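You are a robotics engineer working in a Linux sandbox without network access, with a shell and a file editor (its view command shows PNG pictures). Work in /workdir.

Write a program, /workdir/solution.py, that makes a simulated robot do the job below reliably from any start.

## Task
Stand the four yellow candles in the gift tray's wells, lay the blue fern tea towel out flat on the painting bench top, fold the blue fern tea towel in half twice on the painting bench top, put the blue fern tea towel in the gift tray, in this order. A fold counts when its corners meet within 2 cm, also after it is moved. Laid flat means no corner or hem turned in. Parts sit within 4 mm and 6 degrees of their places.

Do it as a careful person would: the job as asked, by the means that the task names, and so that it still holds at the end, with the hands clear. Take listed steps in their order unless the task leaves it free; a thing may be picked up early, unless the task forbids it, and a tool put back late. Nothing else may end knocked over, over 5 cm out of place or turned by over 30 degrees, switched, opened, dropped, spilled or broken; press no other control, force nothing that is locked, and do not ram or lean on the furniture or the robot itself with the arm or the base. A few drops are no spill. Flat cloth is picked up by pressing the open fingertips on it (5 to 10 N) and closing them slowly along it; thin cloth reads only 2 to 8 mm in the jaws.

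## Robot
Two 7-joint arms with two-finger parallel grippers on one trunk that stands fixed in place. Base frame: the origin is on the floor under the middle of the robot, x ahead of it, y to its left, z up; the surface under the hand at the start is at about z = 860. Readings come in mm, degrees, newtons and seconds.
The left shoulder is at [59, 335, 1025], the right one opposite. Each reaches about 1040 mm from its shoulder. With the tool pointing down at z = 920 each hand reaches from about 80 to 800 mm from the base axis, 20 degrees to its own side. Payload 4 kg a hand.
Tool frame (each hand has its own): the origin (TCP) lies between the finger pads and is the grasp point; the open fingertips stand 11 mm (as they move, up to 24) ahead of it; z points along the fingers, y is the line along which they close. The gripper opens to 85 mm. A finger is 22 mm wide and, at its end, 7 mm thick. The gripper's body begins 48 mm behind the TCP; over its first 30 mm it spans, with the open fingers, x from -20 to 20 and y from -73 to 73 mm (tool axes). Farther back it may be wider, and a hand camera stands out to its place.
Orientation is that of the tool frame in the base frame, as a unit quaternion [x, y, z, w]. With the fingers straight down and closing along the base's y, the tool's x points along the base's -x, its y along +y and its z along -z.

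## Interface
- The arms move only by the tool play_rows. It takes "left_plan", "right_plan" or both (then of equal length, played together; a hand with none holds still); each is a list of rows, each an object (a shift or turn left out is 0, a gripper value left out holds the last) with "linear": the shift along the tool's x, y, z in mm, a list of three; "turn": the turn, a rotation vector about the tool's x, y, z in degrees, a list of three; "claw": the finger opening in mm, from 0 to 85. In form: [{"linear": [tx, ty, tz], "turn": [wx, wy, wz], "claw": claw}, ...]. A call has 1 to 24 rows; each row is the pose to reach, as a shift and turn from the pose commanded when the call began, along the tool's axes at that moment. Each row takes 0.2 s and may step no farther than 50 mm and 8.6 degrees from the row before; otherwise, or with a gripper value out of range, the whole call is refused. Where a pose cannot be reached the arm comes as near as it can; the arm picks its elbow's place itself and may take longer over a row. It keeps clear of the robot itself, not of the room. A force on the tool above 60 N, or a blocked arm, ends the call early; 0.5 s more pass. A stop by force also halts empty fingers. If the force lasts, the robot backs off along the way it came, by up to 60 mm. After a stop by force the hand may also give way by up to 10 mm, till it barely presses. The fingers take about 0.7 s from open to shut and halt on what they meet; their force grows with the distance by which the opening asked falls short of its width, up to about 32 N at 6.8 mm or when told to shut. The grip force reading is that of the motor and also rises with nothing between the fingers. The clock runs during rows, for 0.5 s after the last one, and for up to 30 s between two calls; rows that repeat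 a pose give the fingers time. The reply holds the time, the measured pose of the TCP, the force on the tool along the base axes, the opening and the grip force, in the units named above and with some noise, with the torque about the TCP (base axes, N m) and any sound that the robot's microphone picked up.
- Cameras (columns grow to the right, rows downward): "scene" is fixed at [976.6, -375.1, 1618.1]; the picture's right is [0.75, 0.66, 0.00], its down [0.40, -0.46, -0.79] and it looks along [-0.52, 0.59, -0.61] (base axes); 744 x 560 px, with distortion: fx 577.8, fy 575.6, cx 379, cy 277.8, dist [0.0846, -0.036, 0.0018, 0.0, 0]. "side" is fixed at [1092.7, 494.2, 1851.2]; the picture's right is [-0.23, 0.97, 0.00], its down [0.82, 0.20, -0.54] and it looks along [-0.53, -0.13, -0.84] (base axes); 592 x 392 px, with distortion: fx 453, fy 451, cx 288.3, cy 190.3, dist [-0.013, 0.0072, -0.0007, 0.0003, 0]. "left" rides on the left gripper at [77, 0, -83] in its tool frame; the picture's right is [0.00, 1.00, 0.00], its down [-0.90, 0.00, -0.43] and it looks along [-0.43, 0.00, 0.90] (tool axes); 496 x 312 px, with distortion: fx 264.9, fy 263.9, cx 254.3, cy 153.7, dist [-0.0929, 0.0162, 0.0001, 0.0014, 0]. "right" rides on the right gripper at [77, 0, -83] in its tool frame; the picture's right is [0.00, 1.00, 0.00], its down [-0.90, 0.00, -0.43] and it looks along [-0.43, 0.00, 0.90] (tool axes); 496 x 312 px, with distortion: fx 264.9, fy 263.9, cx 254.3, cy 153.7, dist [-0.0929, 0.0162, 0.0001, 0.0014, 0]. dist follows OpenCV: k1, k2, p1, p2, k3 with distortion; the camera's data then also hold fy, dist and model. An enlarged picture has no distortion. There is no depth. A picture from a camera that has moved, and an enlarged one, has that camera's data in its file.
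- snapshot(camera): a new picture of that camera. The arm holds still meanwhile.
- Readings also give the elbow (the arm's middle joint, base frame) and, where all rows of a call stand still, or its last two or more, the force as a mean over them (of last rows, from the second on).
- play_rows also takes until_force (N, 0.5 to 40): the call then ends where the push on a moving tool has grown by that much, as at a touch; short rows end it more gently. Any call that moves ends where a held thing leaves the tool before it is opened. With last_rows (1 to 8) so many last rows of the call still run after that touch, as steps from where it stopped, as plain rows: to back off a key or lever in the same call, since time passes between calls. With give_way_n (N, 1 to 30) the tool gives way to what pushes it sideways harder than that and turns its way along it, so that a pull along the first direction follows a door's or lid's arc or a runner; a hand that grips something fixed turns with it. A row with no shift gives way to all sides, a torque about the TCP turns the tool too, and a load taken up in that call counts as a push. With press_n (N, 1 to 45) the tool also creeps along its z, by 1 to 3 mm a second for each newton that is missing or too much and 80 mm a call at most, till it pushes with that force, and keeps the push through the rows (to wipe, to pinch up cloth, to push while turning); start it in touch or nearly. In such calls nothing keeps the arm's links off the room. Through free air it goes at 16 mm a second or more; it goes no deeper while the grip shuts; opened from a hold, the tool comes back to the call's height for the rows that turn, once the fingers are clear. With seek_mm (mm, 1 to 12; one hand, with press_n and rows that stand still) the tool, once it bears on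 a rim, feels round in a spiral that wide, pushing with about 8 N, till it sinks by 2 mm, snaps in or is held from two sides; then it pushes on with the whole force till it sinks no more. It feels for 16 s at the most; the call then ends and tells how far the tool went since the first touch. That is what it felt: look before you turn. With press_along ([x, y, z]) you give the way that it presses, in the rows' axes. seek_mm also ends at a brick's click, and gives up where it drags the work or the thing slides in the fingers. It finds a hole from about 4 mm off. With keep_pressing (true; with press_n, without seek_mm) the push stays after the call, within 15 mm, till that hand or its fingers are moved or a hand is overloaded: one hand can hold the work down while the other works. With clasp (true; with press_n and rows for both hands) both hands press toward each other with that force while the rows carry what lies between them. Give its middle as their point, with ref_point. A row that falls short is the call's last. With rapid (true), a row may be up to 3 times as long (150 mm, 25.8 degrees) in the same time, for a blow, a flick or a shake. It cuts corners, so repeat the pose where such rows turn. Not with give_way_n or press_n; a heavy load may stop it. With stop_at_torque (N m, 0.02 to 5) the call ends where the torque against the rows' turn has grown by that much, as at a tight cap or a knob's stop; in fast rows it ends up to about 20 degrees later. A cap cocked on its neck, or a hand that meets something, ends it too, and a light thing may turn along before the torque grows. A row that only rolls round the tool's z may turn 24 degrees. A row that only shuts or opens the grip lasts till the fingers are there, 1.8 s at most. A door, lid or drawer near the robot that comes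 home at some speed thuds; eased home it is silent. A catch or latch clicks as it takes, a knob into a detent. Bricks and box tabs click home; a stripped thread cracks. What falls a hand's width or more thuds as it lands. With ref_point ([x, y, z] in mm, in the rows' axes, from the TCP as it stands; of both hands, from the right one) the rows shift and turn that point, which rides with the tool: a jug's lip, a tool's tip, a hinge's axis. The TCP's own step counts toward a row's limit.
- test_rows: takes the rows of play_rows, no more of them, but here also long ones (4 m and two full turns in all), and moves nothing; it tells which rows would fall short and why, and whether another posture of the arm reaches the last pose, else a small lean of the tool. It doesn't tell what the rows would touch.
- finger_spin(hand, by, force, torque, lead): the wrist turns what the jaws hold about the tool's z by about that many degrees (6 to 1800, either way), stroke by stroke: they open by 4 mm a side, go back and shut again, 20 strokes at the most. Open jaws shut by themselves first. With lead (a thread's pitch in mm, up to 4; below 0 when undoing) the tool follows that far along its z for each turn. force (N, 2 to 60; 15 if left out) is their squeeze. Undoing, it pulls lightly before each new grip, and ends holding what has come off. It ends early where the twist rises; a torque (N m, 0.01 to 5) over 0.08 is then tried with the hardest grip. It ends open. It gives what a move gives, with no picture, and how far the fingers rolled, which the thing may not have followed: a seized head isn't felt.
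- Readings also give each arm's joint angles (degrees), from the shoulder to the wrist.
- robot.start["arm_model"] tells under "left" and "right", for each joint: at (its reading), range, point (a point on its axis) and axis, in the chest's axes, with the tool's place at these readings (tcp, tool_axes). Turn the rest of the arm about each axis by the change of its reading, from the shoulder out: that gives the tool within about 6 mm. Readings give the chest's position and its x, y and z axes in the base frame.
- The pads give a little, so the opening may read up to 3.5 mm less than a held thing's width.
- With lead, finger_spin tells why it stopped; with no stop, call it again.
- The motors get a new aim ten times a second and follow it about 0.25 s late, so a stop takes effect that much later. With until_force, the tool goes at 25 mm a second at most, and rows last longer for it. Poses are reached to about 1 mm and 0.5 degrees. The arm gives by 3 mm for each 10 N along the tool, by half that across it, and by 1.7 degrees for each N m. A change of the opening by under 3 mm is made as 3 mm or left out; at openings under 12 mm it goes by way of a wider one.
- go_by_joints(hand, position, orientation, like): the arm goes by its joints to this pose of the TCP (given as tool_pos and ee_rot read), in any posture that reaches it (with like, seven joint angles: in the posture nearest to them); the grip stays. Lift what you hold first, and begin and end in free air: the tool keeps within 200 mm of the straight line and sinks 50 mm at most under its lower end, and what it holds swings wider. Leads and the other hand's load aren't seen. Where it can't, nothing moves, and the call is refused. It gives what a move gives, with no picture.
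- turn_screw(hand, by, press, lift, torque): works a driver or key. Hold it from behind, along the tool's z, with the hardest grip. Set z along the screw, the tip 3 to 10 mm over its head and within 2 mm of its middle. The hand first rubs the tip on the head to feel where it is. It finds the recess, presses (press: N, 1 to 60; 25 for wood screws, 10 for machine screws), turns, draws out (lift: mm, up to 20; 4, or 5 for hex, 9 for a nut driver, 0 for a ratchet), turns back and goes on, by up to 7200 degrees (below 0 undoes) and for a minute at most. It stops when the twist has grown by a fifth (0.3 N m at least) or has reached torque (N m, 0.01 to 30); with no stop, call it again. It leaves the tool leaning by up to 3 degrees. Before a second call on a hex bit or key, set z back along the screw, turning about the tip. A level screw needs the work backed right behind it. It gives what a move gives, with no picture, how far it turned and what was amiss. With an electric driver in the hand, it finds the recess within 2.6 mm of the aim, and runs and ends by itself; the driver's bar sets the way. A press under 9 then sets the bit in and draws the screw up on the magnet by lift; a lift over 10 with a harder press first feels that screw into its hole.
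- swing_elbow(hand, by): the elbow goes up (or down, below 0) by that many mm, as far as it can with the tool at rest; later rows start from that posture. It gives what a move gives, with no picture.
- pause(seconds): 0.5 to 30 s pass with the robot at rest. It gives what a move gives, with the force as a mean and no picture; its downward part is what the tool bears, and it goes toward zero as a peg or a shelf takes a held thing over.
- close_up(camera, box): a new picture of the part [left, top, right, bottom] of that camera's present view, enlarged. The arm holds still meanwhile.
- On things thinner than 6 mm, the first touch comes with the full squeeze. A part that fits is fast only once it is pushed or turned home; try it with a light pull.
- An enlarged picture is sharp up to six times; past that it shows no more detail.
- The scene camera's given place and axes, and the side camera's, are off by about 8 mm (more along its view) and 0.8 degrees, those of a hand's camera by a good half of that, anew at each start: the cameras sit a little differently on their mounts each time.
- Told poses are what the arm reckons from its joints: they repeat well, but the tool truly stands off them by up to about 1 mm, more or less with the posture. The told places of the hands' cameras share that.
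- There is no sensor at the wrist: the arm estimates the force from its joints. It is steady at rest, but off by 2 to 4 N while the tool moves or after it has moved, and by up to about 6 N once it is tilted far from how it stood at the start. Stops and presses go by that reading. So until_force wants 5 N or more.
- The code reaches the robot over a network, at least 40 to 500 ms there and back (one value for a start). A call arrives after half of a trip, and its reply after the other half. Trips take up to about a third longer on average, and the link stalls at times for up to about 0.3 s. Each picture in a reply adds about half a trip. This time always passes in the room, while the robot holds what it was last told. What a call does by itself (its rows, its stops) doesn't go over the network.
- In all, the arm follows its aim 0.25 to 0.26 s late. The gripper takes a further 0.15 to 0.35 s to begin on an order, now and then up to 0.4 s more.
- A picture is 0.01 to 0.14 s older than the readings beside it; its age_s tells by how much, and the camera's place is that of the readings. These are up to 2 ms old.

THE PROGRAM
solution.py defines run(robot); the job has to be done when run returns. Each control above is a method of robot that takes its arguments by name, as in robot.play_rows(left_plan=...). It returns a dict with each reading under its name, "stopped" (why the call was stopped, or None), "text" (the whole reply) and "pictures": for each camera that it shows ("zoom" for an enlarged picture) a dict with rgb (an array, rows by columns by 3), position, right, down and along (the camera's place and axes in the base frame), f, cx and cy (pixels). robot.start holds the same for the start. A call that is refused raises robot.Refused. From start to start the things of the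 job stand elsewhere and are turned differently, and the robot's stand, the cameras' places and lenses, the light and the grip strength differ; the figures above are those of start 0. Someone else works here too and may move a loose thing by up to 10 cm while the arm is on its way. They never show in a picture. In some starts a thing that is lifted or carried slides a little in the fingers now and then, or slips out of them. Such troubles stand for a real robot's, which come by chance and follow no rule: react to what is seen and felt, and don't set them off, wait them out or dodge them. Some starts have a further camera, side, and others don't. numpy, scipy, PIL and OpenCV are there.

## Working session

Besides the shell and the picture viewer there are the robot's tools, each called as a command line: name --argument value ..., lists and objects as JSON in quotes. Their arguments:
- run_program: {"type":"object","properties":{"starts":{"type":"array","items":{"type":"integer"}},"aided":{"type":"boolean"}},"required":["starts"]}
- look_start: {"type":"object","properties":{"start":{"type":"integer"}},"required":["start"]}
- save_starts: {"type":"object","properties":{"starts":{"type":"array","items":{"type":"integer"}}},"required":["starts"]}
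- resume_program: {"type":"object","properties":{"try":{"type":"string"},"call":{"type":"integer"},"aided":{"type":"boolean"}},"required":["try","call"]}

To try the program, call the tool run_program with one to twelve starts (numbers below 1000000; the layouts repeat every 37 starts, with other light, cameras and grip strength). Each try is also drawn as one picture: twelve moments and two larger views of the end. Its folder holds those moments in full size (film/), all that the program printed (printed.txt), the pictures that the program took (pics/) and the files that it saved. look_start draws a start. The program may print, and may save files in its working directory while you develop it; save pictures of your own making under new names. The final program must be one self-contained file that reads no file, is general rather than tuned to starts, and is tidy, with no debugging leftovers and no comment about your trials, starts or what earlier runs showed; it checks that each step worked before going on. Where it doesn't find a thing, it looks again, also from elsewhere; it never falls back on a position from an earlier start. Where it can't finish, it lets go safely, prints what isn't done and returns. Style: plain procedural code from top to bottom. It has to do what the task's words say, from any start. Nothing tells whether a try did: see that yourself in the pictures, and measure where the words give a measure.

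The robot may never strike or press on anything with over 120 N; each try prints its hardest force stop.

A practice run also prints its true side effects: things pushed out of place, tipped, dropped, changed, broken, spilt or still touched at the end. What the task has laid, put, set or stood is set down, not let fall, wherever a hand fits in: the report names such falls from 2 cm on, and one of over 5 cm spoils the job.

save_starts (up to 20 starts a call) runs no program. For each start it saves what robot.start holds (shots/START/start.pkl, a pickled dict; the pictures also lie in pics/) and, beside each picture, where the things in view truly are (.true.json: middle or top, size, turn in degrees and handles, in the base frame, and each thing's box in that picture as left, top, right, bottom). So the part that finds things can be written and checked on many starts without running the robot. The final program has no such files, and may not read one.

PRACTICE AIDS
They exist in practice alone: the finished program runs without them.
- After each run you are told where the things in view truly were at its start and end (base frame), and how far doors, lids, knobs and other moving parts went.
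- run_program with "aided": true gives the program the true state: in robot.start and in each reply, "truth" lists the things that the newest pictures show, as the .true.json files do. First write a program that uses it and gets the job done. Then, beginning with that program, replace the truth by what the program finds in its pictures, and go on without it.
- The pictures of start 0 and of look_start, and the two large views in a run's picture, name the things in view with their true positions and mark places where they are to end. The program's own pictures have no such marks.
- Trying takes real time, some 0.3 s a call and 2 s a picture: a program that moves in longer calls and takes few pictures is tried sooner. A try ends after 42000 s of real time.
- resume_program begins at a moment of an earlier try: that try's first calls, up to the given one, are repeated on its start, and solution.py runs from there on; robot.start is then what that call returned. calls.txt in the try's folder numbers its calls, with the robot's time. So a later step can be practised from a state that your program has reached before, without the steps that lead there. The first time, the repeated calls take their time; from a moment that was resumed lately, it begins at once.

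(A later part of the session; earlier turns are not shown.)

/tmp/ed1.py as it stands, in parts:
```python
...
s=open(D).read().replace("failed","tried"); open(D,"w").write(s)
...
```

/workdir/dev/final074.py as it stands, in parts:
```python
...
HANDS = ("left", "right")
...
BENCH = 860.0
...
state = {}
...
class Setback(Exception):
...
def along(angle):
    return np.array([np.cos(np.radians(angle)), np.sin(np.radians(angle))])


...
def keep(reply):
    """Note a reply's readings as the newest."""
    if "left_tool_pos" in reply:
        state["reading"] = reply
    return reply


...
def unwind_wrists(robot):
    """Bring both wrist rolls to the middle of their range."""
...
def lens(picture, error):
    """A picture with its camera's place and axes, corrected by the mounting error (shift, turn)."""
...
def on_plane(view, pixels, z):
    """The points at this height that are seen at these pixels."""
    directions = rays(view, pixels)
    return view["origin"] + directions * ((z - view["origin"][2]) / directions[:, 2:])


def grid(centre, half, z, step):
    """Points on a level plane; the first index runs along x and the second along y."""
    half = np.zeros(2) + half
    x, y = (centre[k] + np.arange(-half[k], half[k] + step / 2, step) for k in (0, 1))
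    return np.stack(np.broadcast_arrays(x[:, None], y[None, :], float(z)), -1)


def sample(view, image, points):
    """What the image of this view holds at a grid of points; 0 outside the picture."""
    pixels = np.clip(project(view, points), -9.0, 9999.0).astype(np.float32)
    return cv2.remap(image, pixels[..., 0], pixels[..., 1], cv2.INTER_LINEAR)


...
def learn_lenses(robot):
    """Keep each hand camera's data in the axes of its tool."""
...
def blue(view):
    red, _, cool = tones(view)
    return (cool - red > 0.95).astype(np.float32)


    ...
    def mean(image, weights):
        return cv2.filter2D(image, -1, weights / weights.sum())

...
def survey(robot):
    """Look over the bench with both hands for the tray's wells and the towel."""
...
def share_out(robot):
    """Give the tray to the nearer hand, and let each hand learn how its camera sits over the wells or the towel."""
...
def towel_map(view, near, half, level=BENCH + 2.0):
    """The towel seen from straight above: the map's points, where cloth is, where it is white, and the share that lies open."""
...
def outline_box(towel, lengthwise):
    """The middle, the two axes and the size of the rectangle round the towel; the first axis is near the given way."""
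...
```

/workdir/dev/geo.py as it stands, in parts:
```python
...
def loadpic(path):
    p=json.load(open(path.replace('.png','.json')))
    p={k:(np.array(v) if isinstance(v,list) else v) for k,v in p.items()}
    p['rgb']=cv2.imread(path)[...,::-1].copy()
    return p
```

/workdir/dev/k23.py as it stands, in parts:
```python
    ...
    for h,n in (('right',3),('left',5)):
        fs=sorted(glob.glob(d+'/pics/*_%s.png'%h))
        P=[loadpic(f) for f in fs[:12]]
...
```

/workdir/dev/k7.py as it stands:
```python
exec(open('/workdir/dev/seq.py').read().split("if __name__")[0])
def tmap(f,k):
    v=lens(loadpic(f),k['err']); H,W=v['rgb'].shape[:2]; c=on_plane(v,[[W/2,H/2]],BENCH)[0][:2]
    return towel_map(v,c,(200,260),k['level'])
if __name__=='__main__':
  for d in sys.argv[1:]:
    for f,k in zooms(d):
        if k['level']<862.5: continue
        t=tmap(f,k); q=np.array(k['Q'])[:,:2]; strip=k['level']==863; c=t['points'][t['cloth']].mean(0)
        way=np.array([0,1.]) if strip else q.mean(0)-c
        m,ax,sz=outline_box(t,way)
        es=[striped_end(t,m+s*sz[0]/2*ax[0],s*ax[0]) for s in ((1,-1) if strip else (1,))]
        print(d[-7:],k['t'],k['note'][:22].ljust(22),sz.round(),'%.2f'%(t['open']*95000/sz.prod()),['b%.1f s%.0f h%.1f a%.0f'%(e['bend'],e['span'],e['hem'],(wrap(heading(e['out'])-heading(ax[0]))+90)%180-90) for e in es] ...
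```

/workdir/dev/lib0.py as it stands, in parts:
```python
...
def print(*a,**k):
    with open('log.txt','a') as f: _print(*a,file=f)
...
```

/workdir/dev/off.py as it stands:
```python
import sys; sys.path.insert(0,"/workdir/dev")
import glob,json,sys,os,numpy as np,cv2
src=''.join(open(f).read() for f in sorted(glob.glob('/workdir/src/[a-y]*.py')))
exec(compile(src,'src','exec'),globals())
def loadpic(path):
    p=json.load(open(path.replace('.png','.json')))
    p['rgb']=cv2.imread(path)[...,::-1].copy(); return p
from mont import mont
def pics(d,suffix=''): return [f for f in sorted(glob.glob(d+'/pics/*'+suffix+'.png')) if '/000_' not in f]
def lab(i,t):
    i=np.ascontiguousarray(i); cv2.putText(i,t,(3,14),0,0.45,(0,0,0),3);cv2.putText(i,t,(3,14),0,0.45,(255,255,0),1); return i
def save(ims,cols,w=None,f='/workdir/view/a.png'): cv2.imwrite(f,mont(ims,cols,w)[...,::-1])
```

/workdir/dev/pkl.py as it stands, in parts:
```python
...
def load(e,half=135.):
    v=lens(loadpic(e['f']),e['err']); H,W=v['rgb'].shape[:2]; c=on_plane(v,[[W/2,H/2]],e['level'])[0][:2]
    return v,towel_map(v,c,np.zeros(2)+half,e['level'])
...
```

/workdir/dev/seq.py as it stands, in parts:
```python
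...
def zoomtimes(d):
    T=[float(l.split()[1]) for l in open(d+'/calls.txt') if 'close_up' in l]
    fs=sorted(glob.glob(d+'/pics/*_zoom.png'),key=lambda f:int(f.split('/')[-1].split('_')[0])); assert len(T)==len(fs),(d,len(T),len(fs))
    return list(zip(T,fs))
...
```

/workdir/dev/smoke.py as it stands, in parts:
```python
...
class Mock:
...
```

View /workdir/view/a.png

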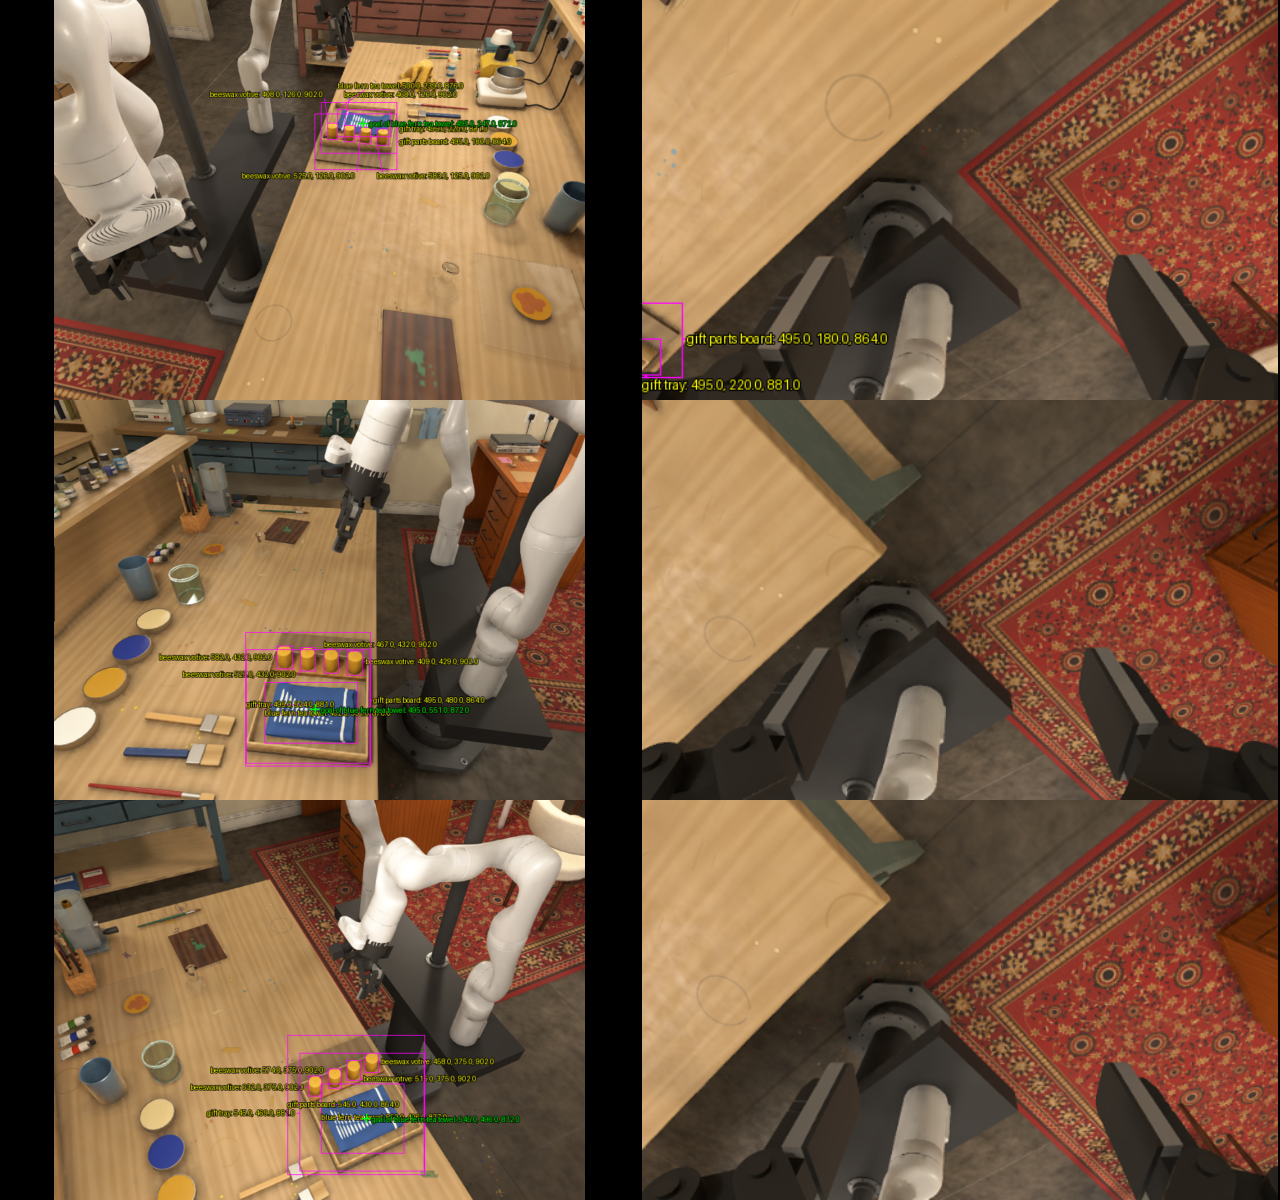

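```bash
cd /workdir; nproc; cat > dev/y4.py <<'E'
import glob,re,ast,numpy as np,sys
for d in sorted(glob.glob('runs/068_*')+glob.glob('runs/050_*')+glob.glob('runs/043_*')):
    try: L=open(d+'/log.txt').read().split('\n')
    except: continue
    out=[];q=None;lev=None
    for l in L:
        if ' SEE ' in l: lev=l.split()[-1]
        if ' corners ' in l and '[[' in l: q=np.array(ast.literal_eval(l[l.index('[['):l.index(']]')+2]))
        if '  spread ' in l and q is not None: out.append('%s:%s z%s'%(lev[:3],l.split()[-1],''.join('%d,'%(z-q[:,2].min()) for z in sorted(q[:,2])[1:])))
        if 'DO fold_across' in l: out.append('|')
    print(d[5:],' '.join(out))
E
python3 dev/y4.py; for d in runs/073_*; do echo $d $(grep -A3 "DO fold_across" $d/log.txt | grep shut | sed 's/.*gap \([0-9.]*\).*/\1/' | tr '\n' ' '); done;  for d in runs/068_*; do echo $d $(grep -A3 "DO fold_across" $d/log.txt | grep shut | sed 's/.*gap \([0-9.]*\).*/\1/' | tr '\n' ' '); done
```

```text
2
043_start58 | 865:15 z3,4,11, 865:23 z4,10,22, 878:12 z2,3,11,
043_start59 | 865:10 z2,2,6, 865:9 z2,3,5, 865:20 z3,10,20, 878:10 z1,2,6,
043_start60 
043_start61 | 865:13 z0,7,12, 865:21 z0,8,20, 878:13 z0,7,12,
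043_start62 | 865:28 z2,3,12,
043_start63 | 865:20 z2,6,6, 865:17 z10,11,13, 878:21 z0,3,4,
043_start64 | 865:12 z7,7,10,
043_start65 | 865:19 z4,6,9, 865:24 z6,15,21, 878:19 z5,8,11,
043_start66 | 865:11 z4,7,8, 865:18 z13,16,18, 878:13 z5,8,8,
043_start67 | 865:29 z0,2,17, 865:27 z3,12,23, 865:29 z3,15,28, 865:31 z3,16,30, 865:33 z3,17,33, 865:32 z3,16,31, 865:32 z3,16,31,
043_start74 | 865:14 z4,6,6, 865:19 z9,13,14,
043_start75 | 865:23 z0,1,7, 865:31 z7,13,20, 878:29 z0,2,6,
050_start100 | 865:15 z1,2,4, | 865:33 z0,2,4, | 865:21 z2,3,6,
050_start101 | | | | | | | | | | | | | | | | | | | | | |
050_start103 | 865:12 z7,8,11, 865:29 z11,15,26, 878:14 z6,7,12,
050_start104 | 865:25 z0,8,11, 865:25 z5,16,18, 878:22 z0,7,12,
050_start106 | 865:18 z1,3,11, | 865:14 z0,1,13, 865:24 z4,4,23, 878:19 z0,0,14,
050_start107 | 865:25 z0,1,6, | 865:15 z1,6,6, 865:28 z5,15,27, 878:18 z2,6,10,
050_start109 | 865:29 z0,1,13, | 865:24 z1,3,16, | | | | | | | | | | |
050_start112 | 865:34 z0,1,10,
050_start114 
050_start115 | 865:30 z2,4,23, | 865:12 z2,4,11, 865:22 z2,8,19, 878:12 z2,2,10,
050_start116 | 865:13 z2,6,8, 865:10 z1,5,7, 865:21 z5,10,21, 878:13 z1,4,7, | 865:10 z2,5,8, 865:10 z1,3,4, 865:13 z1,6,8, 878:7 z2,3,6,
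050_start118 | 865:39 z0,1,19, | 865:40 z1,1,19, | 865:83 z1,1,20,
068_start150 | 865:22 z4,5,19, 865:26 z4,4,24, 865:26 z4,5,23, 878:19 z4,6,18,
068_start154 | 865:16 z4,7,12, | | 865:15 z1,2,7, 865:23 z10,10,21, 878:12 z1,2,6,
068_start156 | 865:20 z2,4,16, 865:18 z2,4,15, 865:25 z4,5,24, 878:19 z2,4,16,
068_start159 | 865:16 z2,3,15, 865:22 z2,8,21, 878:14 z2,3,14,
068_start161 | | | 865:37 z1,2,3, | | 865:14 z1,10,12, 865:13 z1,7,12, 865:15 z0,11,15, 878:12 z2,8,11,
068_start163 | | 865:25 z3,6,18, | | 865:40 z2,2,10,
068_start165 | 865:18 z1,2,3, | 865:26 z7,7,11, | 865:30 z0,1,2, 865:31 z0,3,4, 878:28 z1,3,7,
068_start167 | 865:5 z2,3,4, 865:5 z2,3,5, 865:8 z2,2,7, 878:5 z2,3,5,
068_start170 | 865:13 z2,7,8, 865:13 z2,7,8, 865:17 z6,10,12, 878:13 z1,6,8,
068_start175 | 865:7 z1,3,5, 865:8 z1,2,6, 865:13 z1,3,12, 878:7 z1,2,6,
068_start179 | 865:24 z1,7,10, | 865:12 z1,4,7, 865:16 z2,8,15, 878:6 z1,3,4,
068_start182 | 865:132 z0,4,6, | 865:16 z4,4,7, 865:17 z3,10,12, 878:14 z2,3,4,
runs/073_start222 5.9
runs/073_start223 5.2 3.5 4.3
runs/073_start225 4.8 8.0
runs/073_start226 4.8
runs/073_start227 3.1 4.3
runs/073_start229 4.7 4.7
runs/073_start231 4.9 6.8
runs/073_start232 8.0
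runs/073_start234 4.9
runs/073_start236 4.8
runs/073_start248 9.5
runs/073_start255 4.8 5.2 4.5
runs/068_start150 4.4
runs/068_start154 5.6 2.4 7.2
runs/068_start156 5.6
runs/068_start159 5.3
runs/068_start161 2.8 3.7 5.3 2.5 5.9
runs/068_start163 3.0 4.6 3.4 4.2
runs/068_start165 7.7 5.2 9.1
runs/068_start167 5.6
runs/068_start170 4.8
runs/068_start175 4.8
runs/068_start179 6.5 5.7
runs/068_start182 8.8 5.1
```

```bash
cd /workdir; cat > dev/y5.py <<'E'
exec(open('/workdir/dev/seq.py').read().split("if __name__")[0])
import pickle
out={}
for d in sorted(glob.glob('runs/074_*')):
    Z=zoomtimes(d); seq=[]
    for t,f in Z:
        v=lens(loadpic(f),np.zeros(6)); H,W=v['rgb'].shape[:2]
        if blue(v).mean()<0.05: continue
        c=on_plane(v,[[W/2,H/2]],BENCH)[0]
        if v['axes'][2,2]>-0.8: seq.append((t,f,-1,0,0)); continue
        m=towel_map(v,c[:2],(200,280))
        mid,ax,size=outline_box(m,along(90.))
        seq.append((t,f,m['open'],*size))
    out[d]=seq
    def code(s):
        if s[2]<0: return 'r'
        if s[2]>.95: return 'F'
        if 0.45<s[2]<.58 and s[3]>345 and s[4]<150: return 'S'
        if s[2]<.33 and min(s[3:])<150 and max(s[3:])<215: return 'P'
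        return str(int(s[2]*10))
    print(d[-3:],''.join(code(s) for s in seq))
pickle.dump(out,open('/tmp/seq074.pkl','wb'))
E
python3 dev/y5.py
```

```text
275 37FFFrFrS69FrSPPSS564S359FFrFrSS6F9FFrSS559FrSPP232334436FFrSS546FrS33465547FFFFrSSS55666FFFFFrSPP459FFrSPPPP
277 2687FFFrSPP46FrFr435SS335566FFrFrSPP3S66FFrSPP2PPPPP222458FFrSPPP
279 26FFFFrSS546FFFrFrS59FrSS456FFr8FFFFFrSS8FrFrSPPP
280 26788888FrSS59FrSS2324868866FrFr43SS4S8FFrFr456FFrFFrFrFF7FrSPP468FrSPP4FFFrFrFrSS22356888454455S557FFrSPPP2P2247FFrFrSPP3SS43337FrSPPP
282 22458FrSPPPP
283 246788888FrFrFrSPPPP
284 27FFFFrSPPPP
287 24458FrSPPP
288 3687FFrSSS67FrSPP5564448FFrFFrFFr856FFrSSSSS547FFrFrFrSPPP
289 
291 24555FFrSPPSS3S559FFrSS6FFrSPPP
294 2669FFrFrFrS58FrSSSS34S48FrSPPP
```

```bash
cd /workdir; cat > dev/y6.py <<'E'
exec(open('/workdir/dev/seq.py').read().split("if __name__")[0])
import pickle
out=pickle.load(open('/tmp/seq074.pkl','rb'))
def code(s):
    if s[2]<0: return 'r'
    if s[2]>.95: return 'F'
    if 0.45<s[2]<.58 and s[3]>345 and s[4]<150: return 'S'
    if s[2]<.33 and min(s[3:])<150 and max(s[3:])<215: return 'P'
    return str(int(s[2]*10))
def crop(s,tag,c0=None):
    v=lens(loadpic(s[1]),np.zeros(6)); H,W=v['rgb'].shape[:2]
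    c=on_plane(v,[[W/2,H/2]],BENCH)[0]; m=towel_map(v,c[:2],(200,280)); mid,ax,size=outline_box(m,along(90.))
    c=mid+ax[0]*(size[0]/2-22) if c0 is None else c0
    P=grid(c,(80,42),BENCH+3,0.55); im=np.ascontiguousarray(sample(v,v['rgb'],P)[::-1,::-1])
    im=np.clip((im/255.)**0.8*300,0,255).astype(np.uint8)
    return lab(im,tag),c
thin=[];good=[]
for d,seq in out.items():
    c=''.join(code(s) for s in seq)
    for m in re.finditer('rSS|rSP',c):
        k=m.start()+1
        a,c0=crop(seq[k],'%s t%.0f'%(d[-3:],seq[k][0]))
        if m.group()=='rSS': thin+=[a,crop(seq[k+1],'+%.0fs'%(seq[k+1][0]-seq[k][0]),c0)[0]]
        else: good.append(a)
save(thin,8); save(good,8,f='/workdir/view/b.png')
E
python3 dev/y6.py
```

```text
(no output)
```

View /workdir/view/a.png

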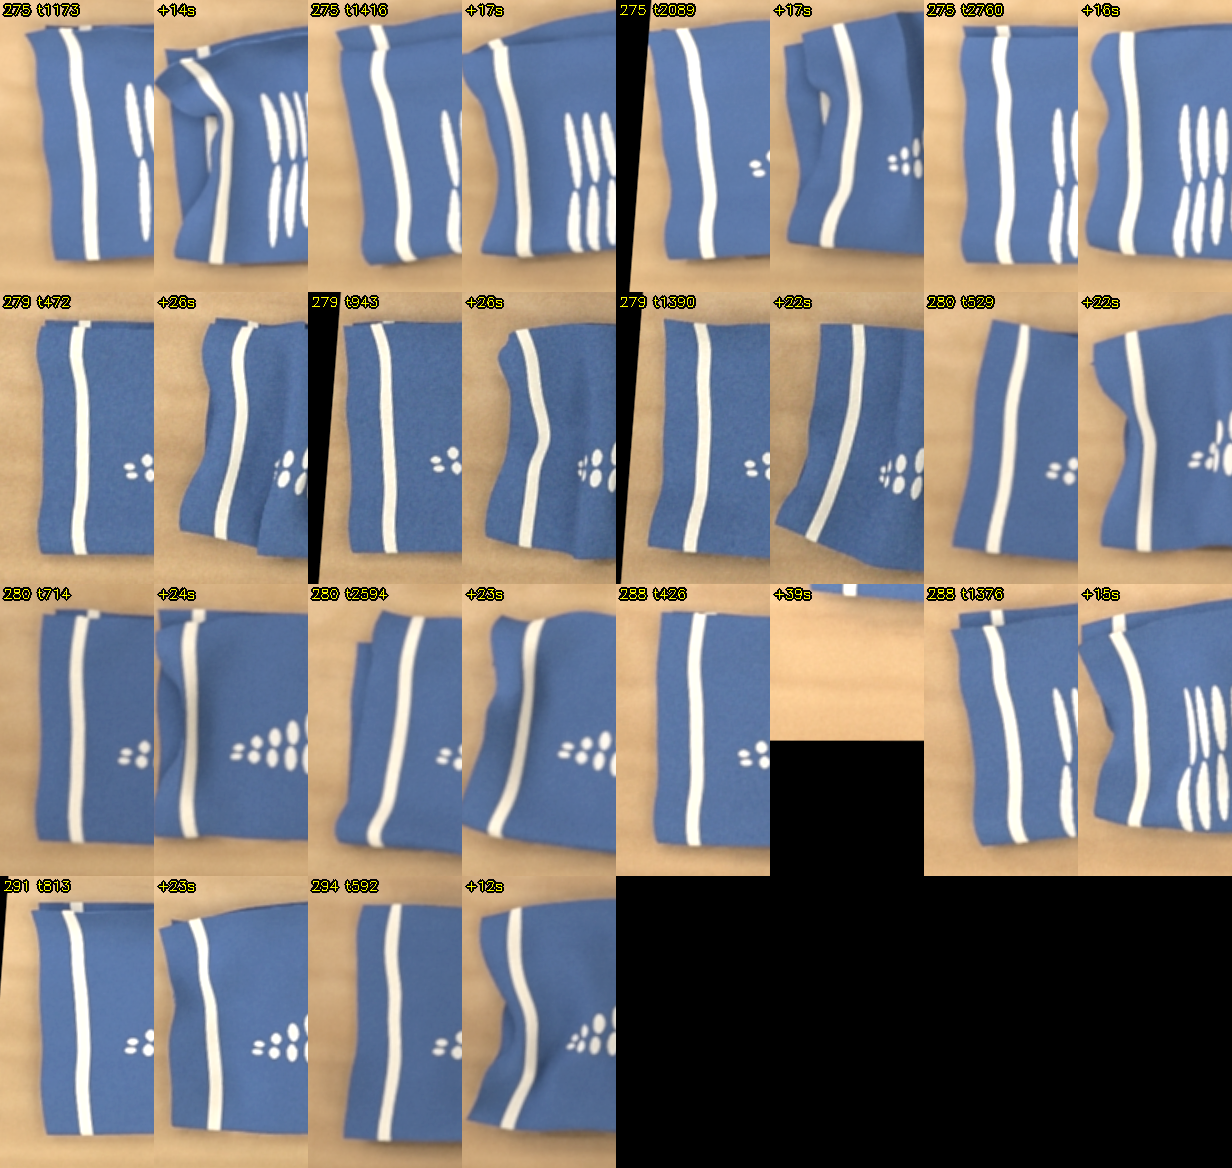

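View /workdir/view/b.png

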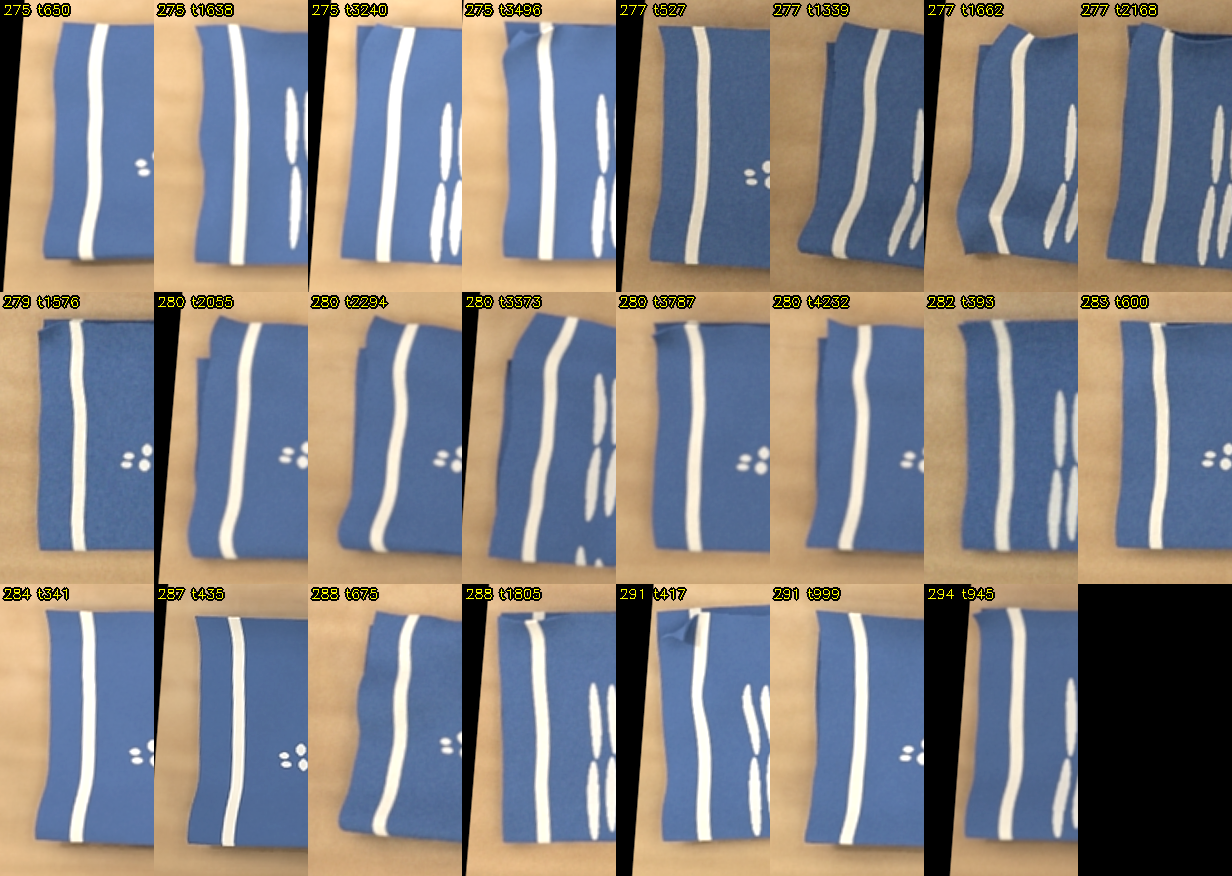

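```bash
cd /workdir; cat > dev/y7.py <<'E'
exec(open('/workdir/dev/y6.py').read().split("def crop")[0])
rows=[]
for d,seq in out.items():
    c=''.join(code(s) for s in seq)
    for m in re.finditer('rSP+',c):
        if m.end()==len(c): continue
        for k in list(range(m.start()+2,m.end()))[:3]+[None]*(3-min(3,m.end()-m.start()-2)):
            if k is None: rows.append(np.zeros((208,208,3),np.uint8)); continue
            s=seq[k]; v=lens(loadpic(s[1]),np.zeros(6)); H,W=v['rgb'].shape[:2]
            cc=on_plane(v,[[W/2,H/2]],BENCH+5)[0]; mm=towel_map(v,cc[:2],(200,280)); mid=outline_box(mm,along(90.))[0]
            P=grid(mid,(114,114),BENCH+5,1.1); im=np.ascontiguousarray(sample(v,v['rgb'],P)[::-1,::-1])
            rows.append(lab(im,'%s t%.0f'%(d[-3:],s[0])))
save(rows,6)
E
python3 dev/y7.py; grep -n -i -B1 -A12 "iron" dev/e12.py | head -70; grep -h "PH" runs/043_start*/log.txt | grep -i "iron\|tray" | cut -c1-150 | head -30
```

```text
65-    PH(robot,'open')
66:    iron(robot, lines, level, WIPE)
67-    PH(robot,'wiped')
68-    return lines
69-_fa=fold_across
70-def fold_across(robot,towel,ends):
71-    state['far end']=min(ends,key=lambda e:e['place']@state['tray side'][:2]); return _fa(robot,towel,ends)
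72-_pt=pack_towel
73-def pack_towel(robot):
74-    _pt(robot); PH(robot,'intray')
75-    hand=state['tray hand']; goal,row=towel_goal()
76-    t=_look(robot,hand,goal,330.,TRAY_FLOOR+6.); m,(way,_),size=outline_box(t,-row); side=-tray_axes()[2][:2]
77-    p=m+(size[0]/2-PLEAT)*way+(size[1]/2-13.)*side
78-    move(robot,{hand:to(at(p-20*way,BENCH+120.),heading(-side),0.,16.)})
79:    iron(robot,{hand:(p+10*way,way)},TRAY_FLOOR+6.,FLATTEN); rise(robot,[hand],120.); PH(robot,'ironed')
80-    close_up(robot,hand,at(p+15*way,TRAY_FLOOR+6.),50.)
81-
82-_run=run
83-def run(robot):
84-    import traceback
85-    try: _run(robot)
86-    except Exception: log('CRASH',traceback.format_exc()[-700:]); _print('CRASH')
87-    log('END')
[455.2/1796] PH intray [[404, 487, 875], [406, 488, 873], [411, 491, 884], [413, 483, 876]] [[454, 544, 1083], [481, -201, 1139]] spread 12
[467.4/1829] PH ironed [[404, 487, 875], [406, 488, 873], [411, 491, 883], [413, 483, 876]] [[412, 492, 975], [480, -199, 1140]] spread 12
[442.3/1603] PH intray [[509, 245, 873], [509, 243, 874], [509, 237, 875], [512, 238, 879]] [[552, 297, 1083], [482, -265, 1138]] spread 10
[454.2/1652] PH ironed [[509, 245, 873], [509, 243, 874], [509, 237, 875], [512, 238, 878]] [[513, 250, 978], [480, -263, 1140]] spread 9
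[677.8/2722] PH intray [[464, 335, 874], [460, 337, 874], [458, 332, 881], [462, 338, 886]] [[504, 395, 1083], [481, -201, 1141]] spread 13
[689.9/2758] PH ironed [[464, 335, 874], [460, 337, 874], [458, 331, 880], [463, 337, 886]] [[460, 343, 977], [480, -199, 1140]] spread 12
[657.7/2550] PH intray [[347, 728, 873], [352, 734, 877], [368, 729, 873], [365, 728, 876]] [[395, 795, 1083], [480, -201, 1142]] spread 21
[669.1/2594] PH ironed [[345, 727, 873], [349, 732, 876], [366, 729, 873], [363, 727, 875]] [[348, 733, 977], [479, -199, 1140]] spread 21
[692.6/2893] PH intray [[355, 286, 882], [363, 283, 885], [351, 290, 874], [351, 297, 879]] [[403, 347, 1083], [481, -215, 1140]] spread 19
[708.4/2933] PH ironed [[355, 286, 881], [362, 283, 884], [351, 291, 874], [351, 297, 878]] [[356, 297, 977], [480, -212, 1140]] spread 19
[489.9/1721] PH intray [[397, 389, 876], [400, 389, 881], [399, 385, 884], [405, 383, 884]] [[451, 448, 1084], [479, -200, 1140]] spread 13
[500.1/1755] PH ironed [[397, 389, 876], [400, 389, 880], [399, 385, 883], [405, 383, 883]] [[402, 394, 977], [480, -200, 1140]] spread 12
[535.4/2081] PH intray [[405, -20, 873], [402, -3, 873], [427, -17, 879], [403, -23, 875]] [[480, 603, 1140], [452, 42, 1083]] spread 29
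[546.0/2107] PH ironed [[405, -20, 873], [402, -4, 873], [428, -18, 879], [402, -24, 874]] [[480, 601, 1140], [408, -11, 974]] spread 30
```

View /workdir/view/a.png

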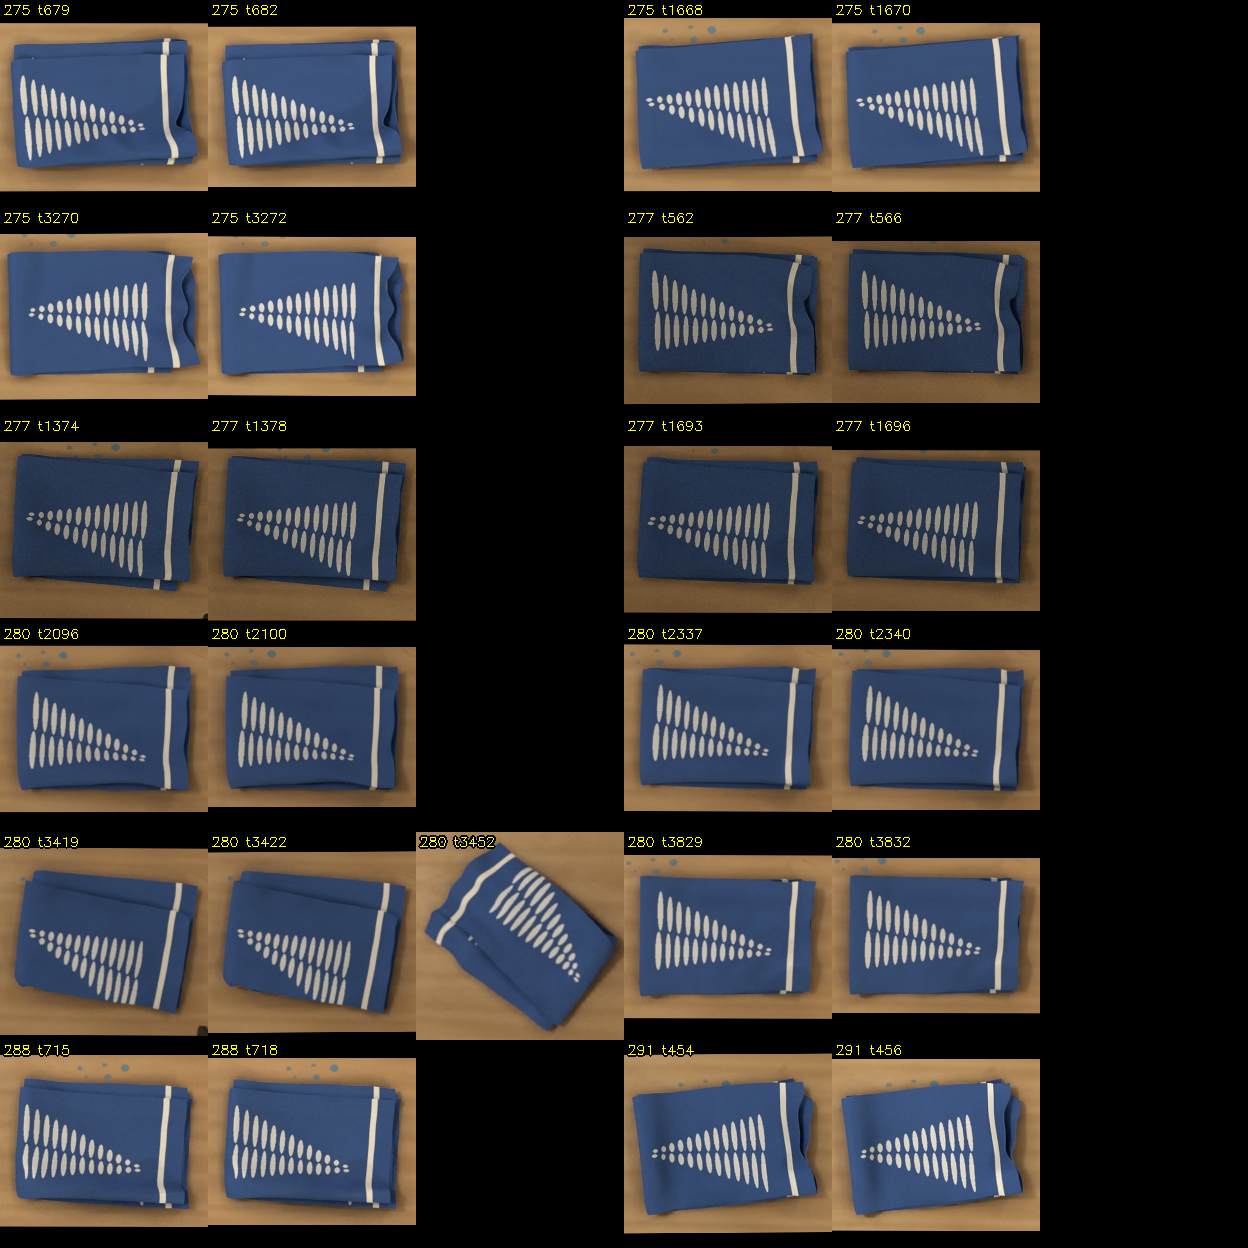

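```bash
cd /workdir; cat dev/smoke3.py; cat dev/smoke.py | head -70; for p in "279 472" "280 529" "294 592" "291 813" "291 1027"; do set -- $p; echo $p; awk -v t=$2 '$2>t-3 && $2<t+26' runs/074_start$1/calls.txt | tr '\n' ';'; echo; done
```

```text
# replays a logged run's towel looks through pack_towel with a perfect arm; prints a digest of all rows
exec(open('/workdir/dev/seq.py').read().split("if __name__")[0])
if os.environ.get('SRC'): exec(compile(open(os.environ['SRC']).read().split('\nimport time\n')[0],'old','exec'),globals())
import pickle,hashlib
s=open('/workdir/dev/smoke.py').read(); exec(s[s.index('class Done'):s.index('for d in sys.argv')])
_pr=Mock.play_rows
def pr(s,**k): s.h=hashlib.md5((getattr(s,'h','')+json.dumps(k).replace('-0.0','0.0')).encode()).hexdigest(); return _pr(s,**k)
Mock.play_rows=pr
for d in sys.argv[1:]:
    n=int(d.split('start')[-1])%37; st=pickle.load(open('/workdir/shots/%d/start.pkl'%n,'rb'))
    L=open(d+'/log.txt').read(); pl=np.array(ast.literal_eval(re.search(r'room (\[.*\])',L).group(1)))
    T=json.load(open(glob.glob('/workdir/shots/%d/**/*scene.true.json'%n,recursive=True)[0])); T=T if isinstance(T,list) else T.get('things',T)
    X,Y,_=[t for t in T if 'bench top' in t['name'] and 'top' in t][0]['top']
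    rb=Mock(st,st['pictures']['left']); state.clear(); keep(st); learn_lenses(rb); unwind_wrists(rb); apart=np.clip(Y+27,365,627)
    state.update({'edge':pl[0]-160,'place':pl,'tried':[],'tray side':np.array([0,1.,0]),'room':{1.:min(apart-200,330),-1.:-280.},'towel hand':'right','tray hand':'left' if Y>0 else 'right',
      'finger row':{h:190 for h in HANDS},'wells':np.array([[X-295+k*58.5,Y+27,RACK] for k in (-1.5,-.5,.5,1.5)]),'towel':np.array([[X-300,Y-600,870.]])})
    Z=zooms(d); ZT=[f for t,f in zoomtimes(d)]; last=[None]
    def look_at_towel(robot,hand,near,distance=470.,level=BENCH+2):
        if not Z: raise Done
        come_to(robot,hand,viewpoint(hand,at(near,level),distance),near,150.)
        f,k=last[0]=Z.pop(0); v=lens(loadpic(f),k['err']); H,W=v['rgb'].shape[:2]
        seen=towel_points(v,on_plane(v,[[W/2,H/2]],level)[0],(330.,480.)); c,h=(seen.max(0)+seen.min(0))[:2]/2,(seen.max(0)-seen.min(0))[:2]/2
        return towel_map(v,c,h+40,k['level'])
    close_up=lambda *a:lens(loadpic(ZT[ZT.index(last[0][0])+1]),last[0][1]['err'])
    check_unmoved=lambda *a:None; tray_moved=lambda *a:False
    try: pack_towel(rb); print(d[-3:],'end',len(Z),rb.rows,rb.h[:8])
    except Done: print(d[-3:],'ran out',rb.rows,rb.h[:8])
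    except GiveUp as e: print(d[-3:],e)
# replays recorded towel maps through pack_towel with a perfect arm, to catch slips in the code
exec(open('/workdir/dev/k7.py').read().split("if __name__=='__main__':\n  for d")[0])
import pickle
class Done(Exception): pass
class Mock:
    class Refused(Exception): pass
    def __init__(s,start,pic): s.start=start; s.r={k:v for k,v in start.items() if k!='pictures'}; s.r['stopped']=None; s.pic=pic; s.rows=0; s.minz=1e9
    def play_rows(s,**k):
        s.r=dict(s.r); s.r['t']+=1
        for h in HANDS:
            P=k.get(h+'_plan')
            if not P: continue
            assert 1<=len(P)<=24; json.dumps(P); s.rows+=len(P)
            p0=np.array(s.r[h+'_tool_pos']); R0=Rotation.from_quat(s.r[h+'_ee_rot']); lp,lr=np.zeros(3),Rotation.identity()
            for row in P:
                p=np.array(row.get('linear',[0,0,0.])); r=Rotation.from_rotvec(np.radians(row.get('turn',[0,0,0.]))); d=(lr.inv()*r).as_rotvec()
                if np.linalg.norm(p-lp)>50 or np.degrees(np.linalg.norm(d))>(24 if np.abs(d[:2]).max()<1e-3 else 8.6): print('  REFUSED'); raise s.Refused('step')
                lp,lr=p,r
                if 'claw' in row: s.r[h+'_finger_gap']=max(row['claw'],5.)
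            s.r[h+'_tool_pos']=(p0+R0.apply(lp)).tolist(); s.r[h+'_ee_rot']=(R0*lr).as_quat().tolist()
        return s.r
    def snapshot(s,camera): return dict(s.r,pictures={camera:s.pic})
    def go_by_joints(s,**k): json.dumps(k); return s.r
    def pause(s,**k): return s.r
for d in sys.argv[1:]:
    n=d.split('start')[-1]; st=pickle.load(open('/workdir/shots/%d/start.pkl'%(int(n)%37),'rb'))
    L=open(d+'/log.txt').read(); pl=np.array(ast.literal_eval(re.search(r'room (\[.*\])',L).group(1)))
    T=json.load(open(glob.glob('/workdir/shots/%d/**/*scene.true.json'%(int(n)%37),recursive=True)[0])); T=T if isinstance(T,list) else T.get('things',T)
    X,Y,_=[t for t in T if 'bench top' in t['name'] and 'top' in t][0]['top']
    rb=Mock(st,st['pictures']['left']); state.clear(); keep(st); learn_lenses(rb); unwind_wrists(rb)
    apart=np.clip(Y+27,355,627)
    state.update({'edge':pl[0]-160,'place':pl,'tried':[],'tray side':np.array([0,1.,0]),'room':{1.:min(apart-200,330),-1.:-280.},'towel hand':'right','tray hand':'left' if Y>0 else 'right',
      'finger row':{h:190 for h in HANDS},'wells':np.array([[X-295+k*58.5,Y+27,RACK] for k in (-1.5,-.5,.5,1.5)]),'towel':np.array([[X-300,Y-600,870.]])})
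    Z=zooms(d)
    def look_at_towel(robot,hand,near,distance=470.,level=BENCH+2):
        if not Z: raise Done
        come_to(robot,hand,viewpoint(hand,at(near,level),distance),near,150.)
        f,k=Z.pop(0); t=tmap(f,k); t['middle']=t['points'][t['cloth']].mean(0); return t
    check_unmoved=lambda *a:None; tray_moved=lambda *a:False
    look_at_tray=lambda *a,**k:(None,np.zeros(4,bool))
    try: pack_towel(rb); print(n,'end',rb.rows)
    except Done: print(n,'ran out',rb.rows)
    except GiveUp as e: print(n,e)
279 472
231 472.0 s play_rows;232 472.2 s snapshot;233 472.5 s close_up;234 475.2 s play_rows;235 478.6 s play_rows;236 478.8 s snapshot;237 481.2 s play_rows;238 487.5 s play_rows;239 489.6 s play_rows;240 491.7 s play_rows;241 495.1 s play_rows;
280 529
232 528.2 s play_rows;233 528.5 s snapshot;234 529.0 s close_up;235 531.8 s play_rows;236 535.3 s play_rows;237 535.6 s snapshot;238 537.4 s play_rows;239 539.6 s play_rows;240 542.3 s play_rows;241 543.7 s play_rows;242 546.6 s play_rows;243 549.9 s play_rows;244 550.2 s snapshot;245 550.6 s close_up;
294 592
269 589.1 s play_rows;270 592.1 s play_rows;271 592.2 s snapshot;272 592.3 s close_up;273 594.2 s play_rows;274 594.3 s snapshot;275 595.7 s play_rows;276 598.4 s play_rows;277 600.8 s play_rows;278 602.0 s play_rows;279 604.5 s play_rows;280 604.5 s snapshot;281 604.7 s close_up;282 607.9 s play_rows;283 610.0 s play_rows;284 616.2 s play_rows;
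291 813
362 812.3 s play_rows;363 812.4 s snapshot;364 812.6 s close_up;365 815.9 s play_rows;366 819.1 s play_rows;367 819.3 s snapshot;368 820.9 s play_rows;369 824.1 s play_rows;370 827.3 s play_rows;371 828.5 s play_rows;372 831.9 s play_rows;373 835.1 s play_rows;374 835.2 s snapshot;375 835.4 s close_up;
291 1027
452 1025.1 s play_rows;453 1027.0 s play_rows;454 1027.2 s snapshot;455 1027.4 s close_up;456 1031.0 s play_rows;457 1036.2 s play_rows;458 1036.4 s snapshot;459 1038.6 s play_rows;460 1040.0 s play_rows;461 1043.7 s play_rows;462 1045.6 s play_rows;463 1050.0 s play_rows;
```

```bash
cd /workdir; cat > dev/y8.py <<'E'
# recover camera errors of a run by replaying its first pictures
exec(open('/workdir/dev/seq.py').read().split("if __name__")[0])
import pickle
s=open('/workdir/dev/smoke.py').read(); exec(s[s.index('class Done'):s.index('for d in sys.argv')])
res=json.load(open('/workdir/dev/errs.json')) if os.path.exists('/workdir/dev/errs.json') else {}
for d in sys.argv[1:]:
    n=int(d.split('start')[-1]); st=pickle.load(open('/workdir/shots/%d/start.pkl'%(n%37),'rb'))
    st['pictures']={h:loadpic(d+'/pics/000_%s.png'%h) for h in HANDS}
    Q={h:sorted([f for f in glob.glob(d+'/pics/*_%s.png'%h) if '/000_' not in f],key=lambda f:int(f.split('/')[-1].split('_')[0])) for h in HANDS}
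    rb=Mock(st,None); rb.snapshot=lambda camera:dict(rb.r,pictures={camera:loadpic(Q[camera].pop(0))})
    state.clear(); keep(st); learn_lenses(rb); unwind_wrists(rb); survey(rb); share_out(rb)
    res[str(n)]={'error':{h:state['error'][h].round(2).tolist() for h in HANDS},'row':{h:float(state['finger row'][h]) for h in HANDS}}
    print(n,res[str(n)])
json.dump(res,open('/workdir/dev/errs.json','w'))
E
python3 dev/y8.py runs/074_start{275,277,279,280,288,291,294}
```

```text
275 {'error': {'left': [-1.92, 0.89, -2.62, -0.53, 0.37, 0.08], 'right': [-4.06, 6.07, 9.94, 0.1, 0.01, -0.01]}, 'row': {'left': 196.75, 'right': 199.25}}
277 {'error': {'left': [0.74, -0.54, 1.17, -0.3, 0.49, -0.09], 'right': [-4.69, 3.84, 7.32, -0.92, 0.47, -0.08]}, 'row': {'left': 202.75, 'right': 189.0}}
279 {'error': {'left': [-3.22, -3.23, 0.32, -0.09, 0.66, -0.21], 'right': [-4.75, -0.24, -0.19, -0.02, 0.72, -0.04]}, 'row': {'left': 208.75, 'right': 201.5}}
280 {'error': {'left': [1.27, 3.0, -0.52, -0.27, 0.32, 0.18], 'right': [5.75, 3.48, -1.24, 0.1, -0.33, 0.11]}, 'row': {'left': 193.25, 'right': 193.75}}
288 {'error': {'left': [-3.89, -3.0, -2.07, -0.53, 0.37, -0.14], 'right': [0.14, -2.1, 1.61, -0.24, -0.23, -0.07]}, 'row': {'left': 205.25, 'right': 207.75}}
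291 {'error': {'left': [-3.49, 2.37, 0.3, -0.01, -0.27, 0.31], 'right': [-3.13, -2.42, 0.22, -0.53, -0.02, -0.0]}, 'row': {'left': 195.5, 'right': 205.0}}
294 {'error': {'left': [-1.06, 2.99, -0.74, -0.09, -0.04, 0.08], 'right': [1.66, -1.2, 6.05, 0.2, -0.29, -0.05]}, 'row': {'left': 199.25, 'right': 209.5}}
```

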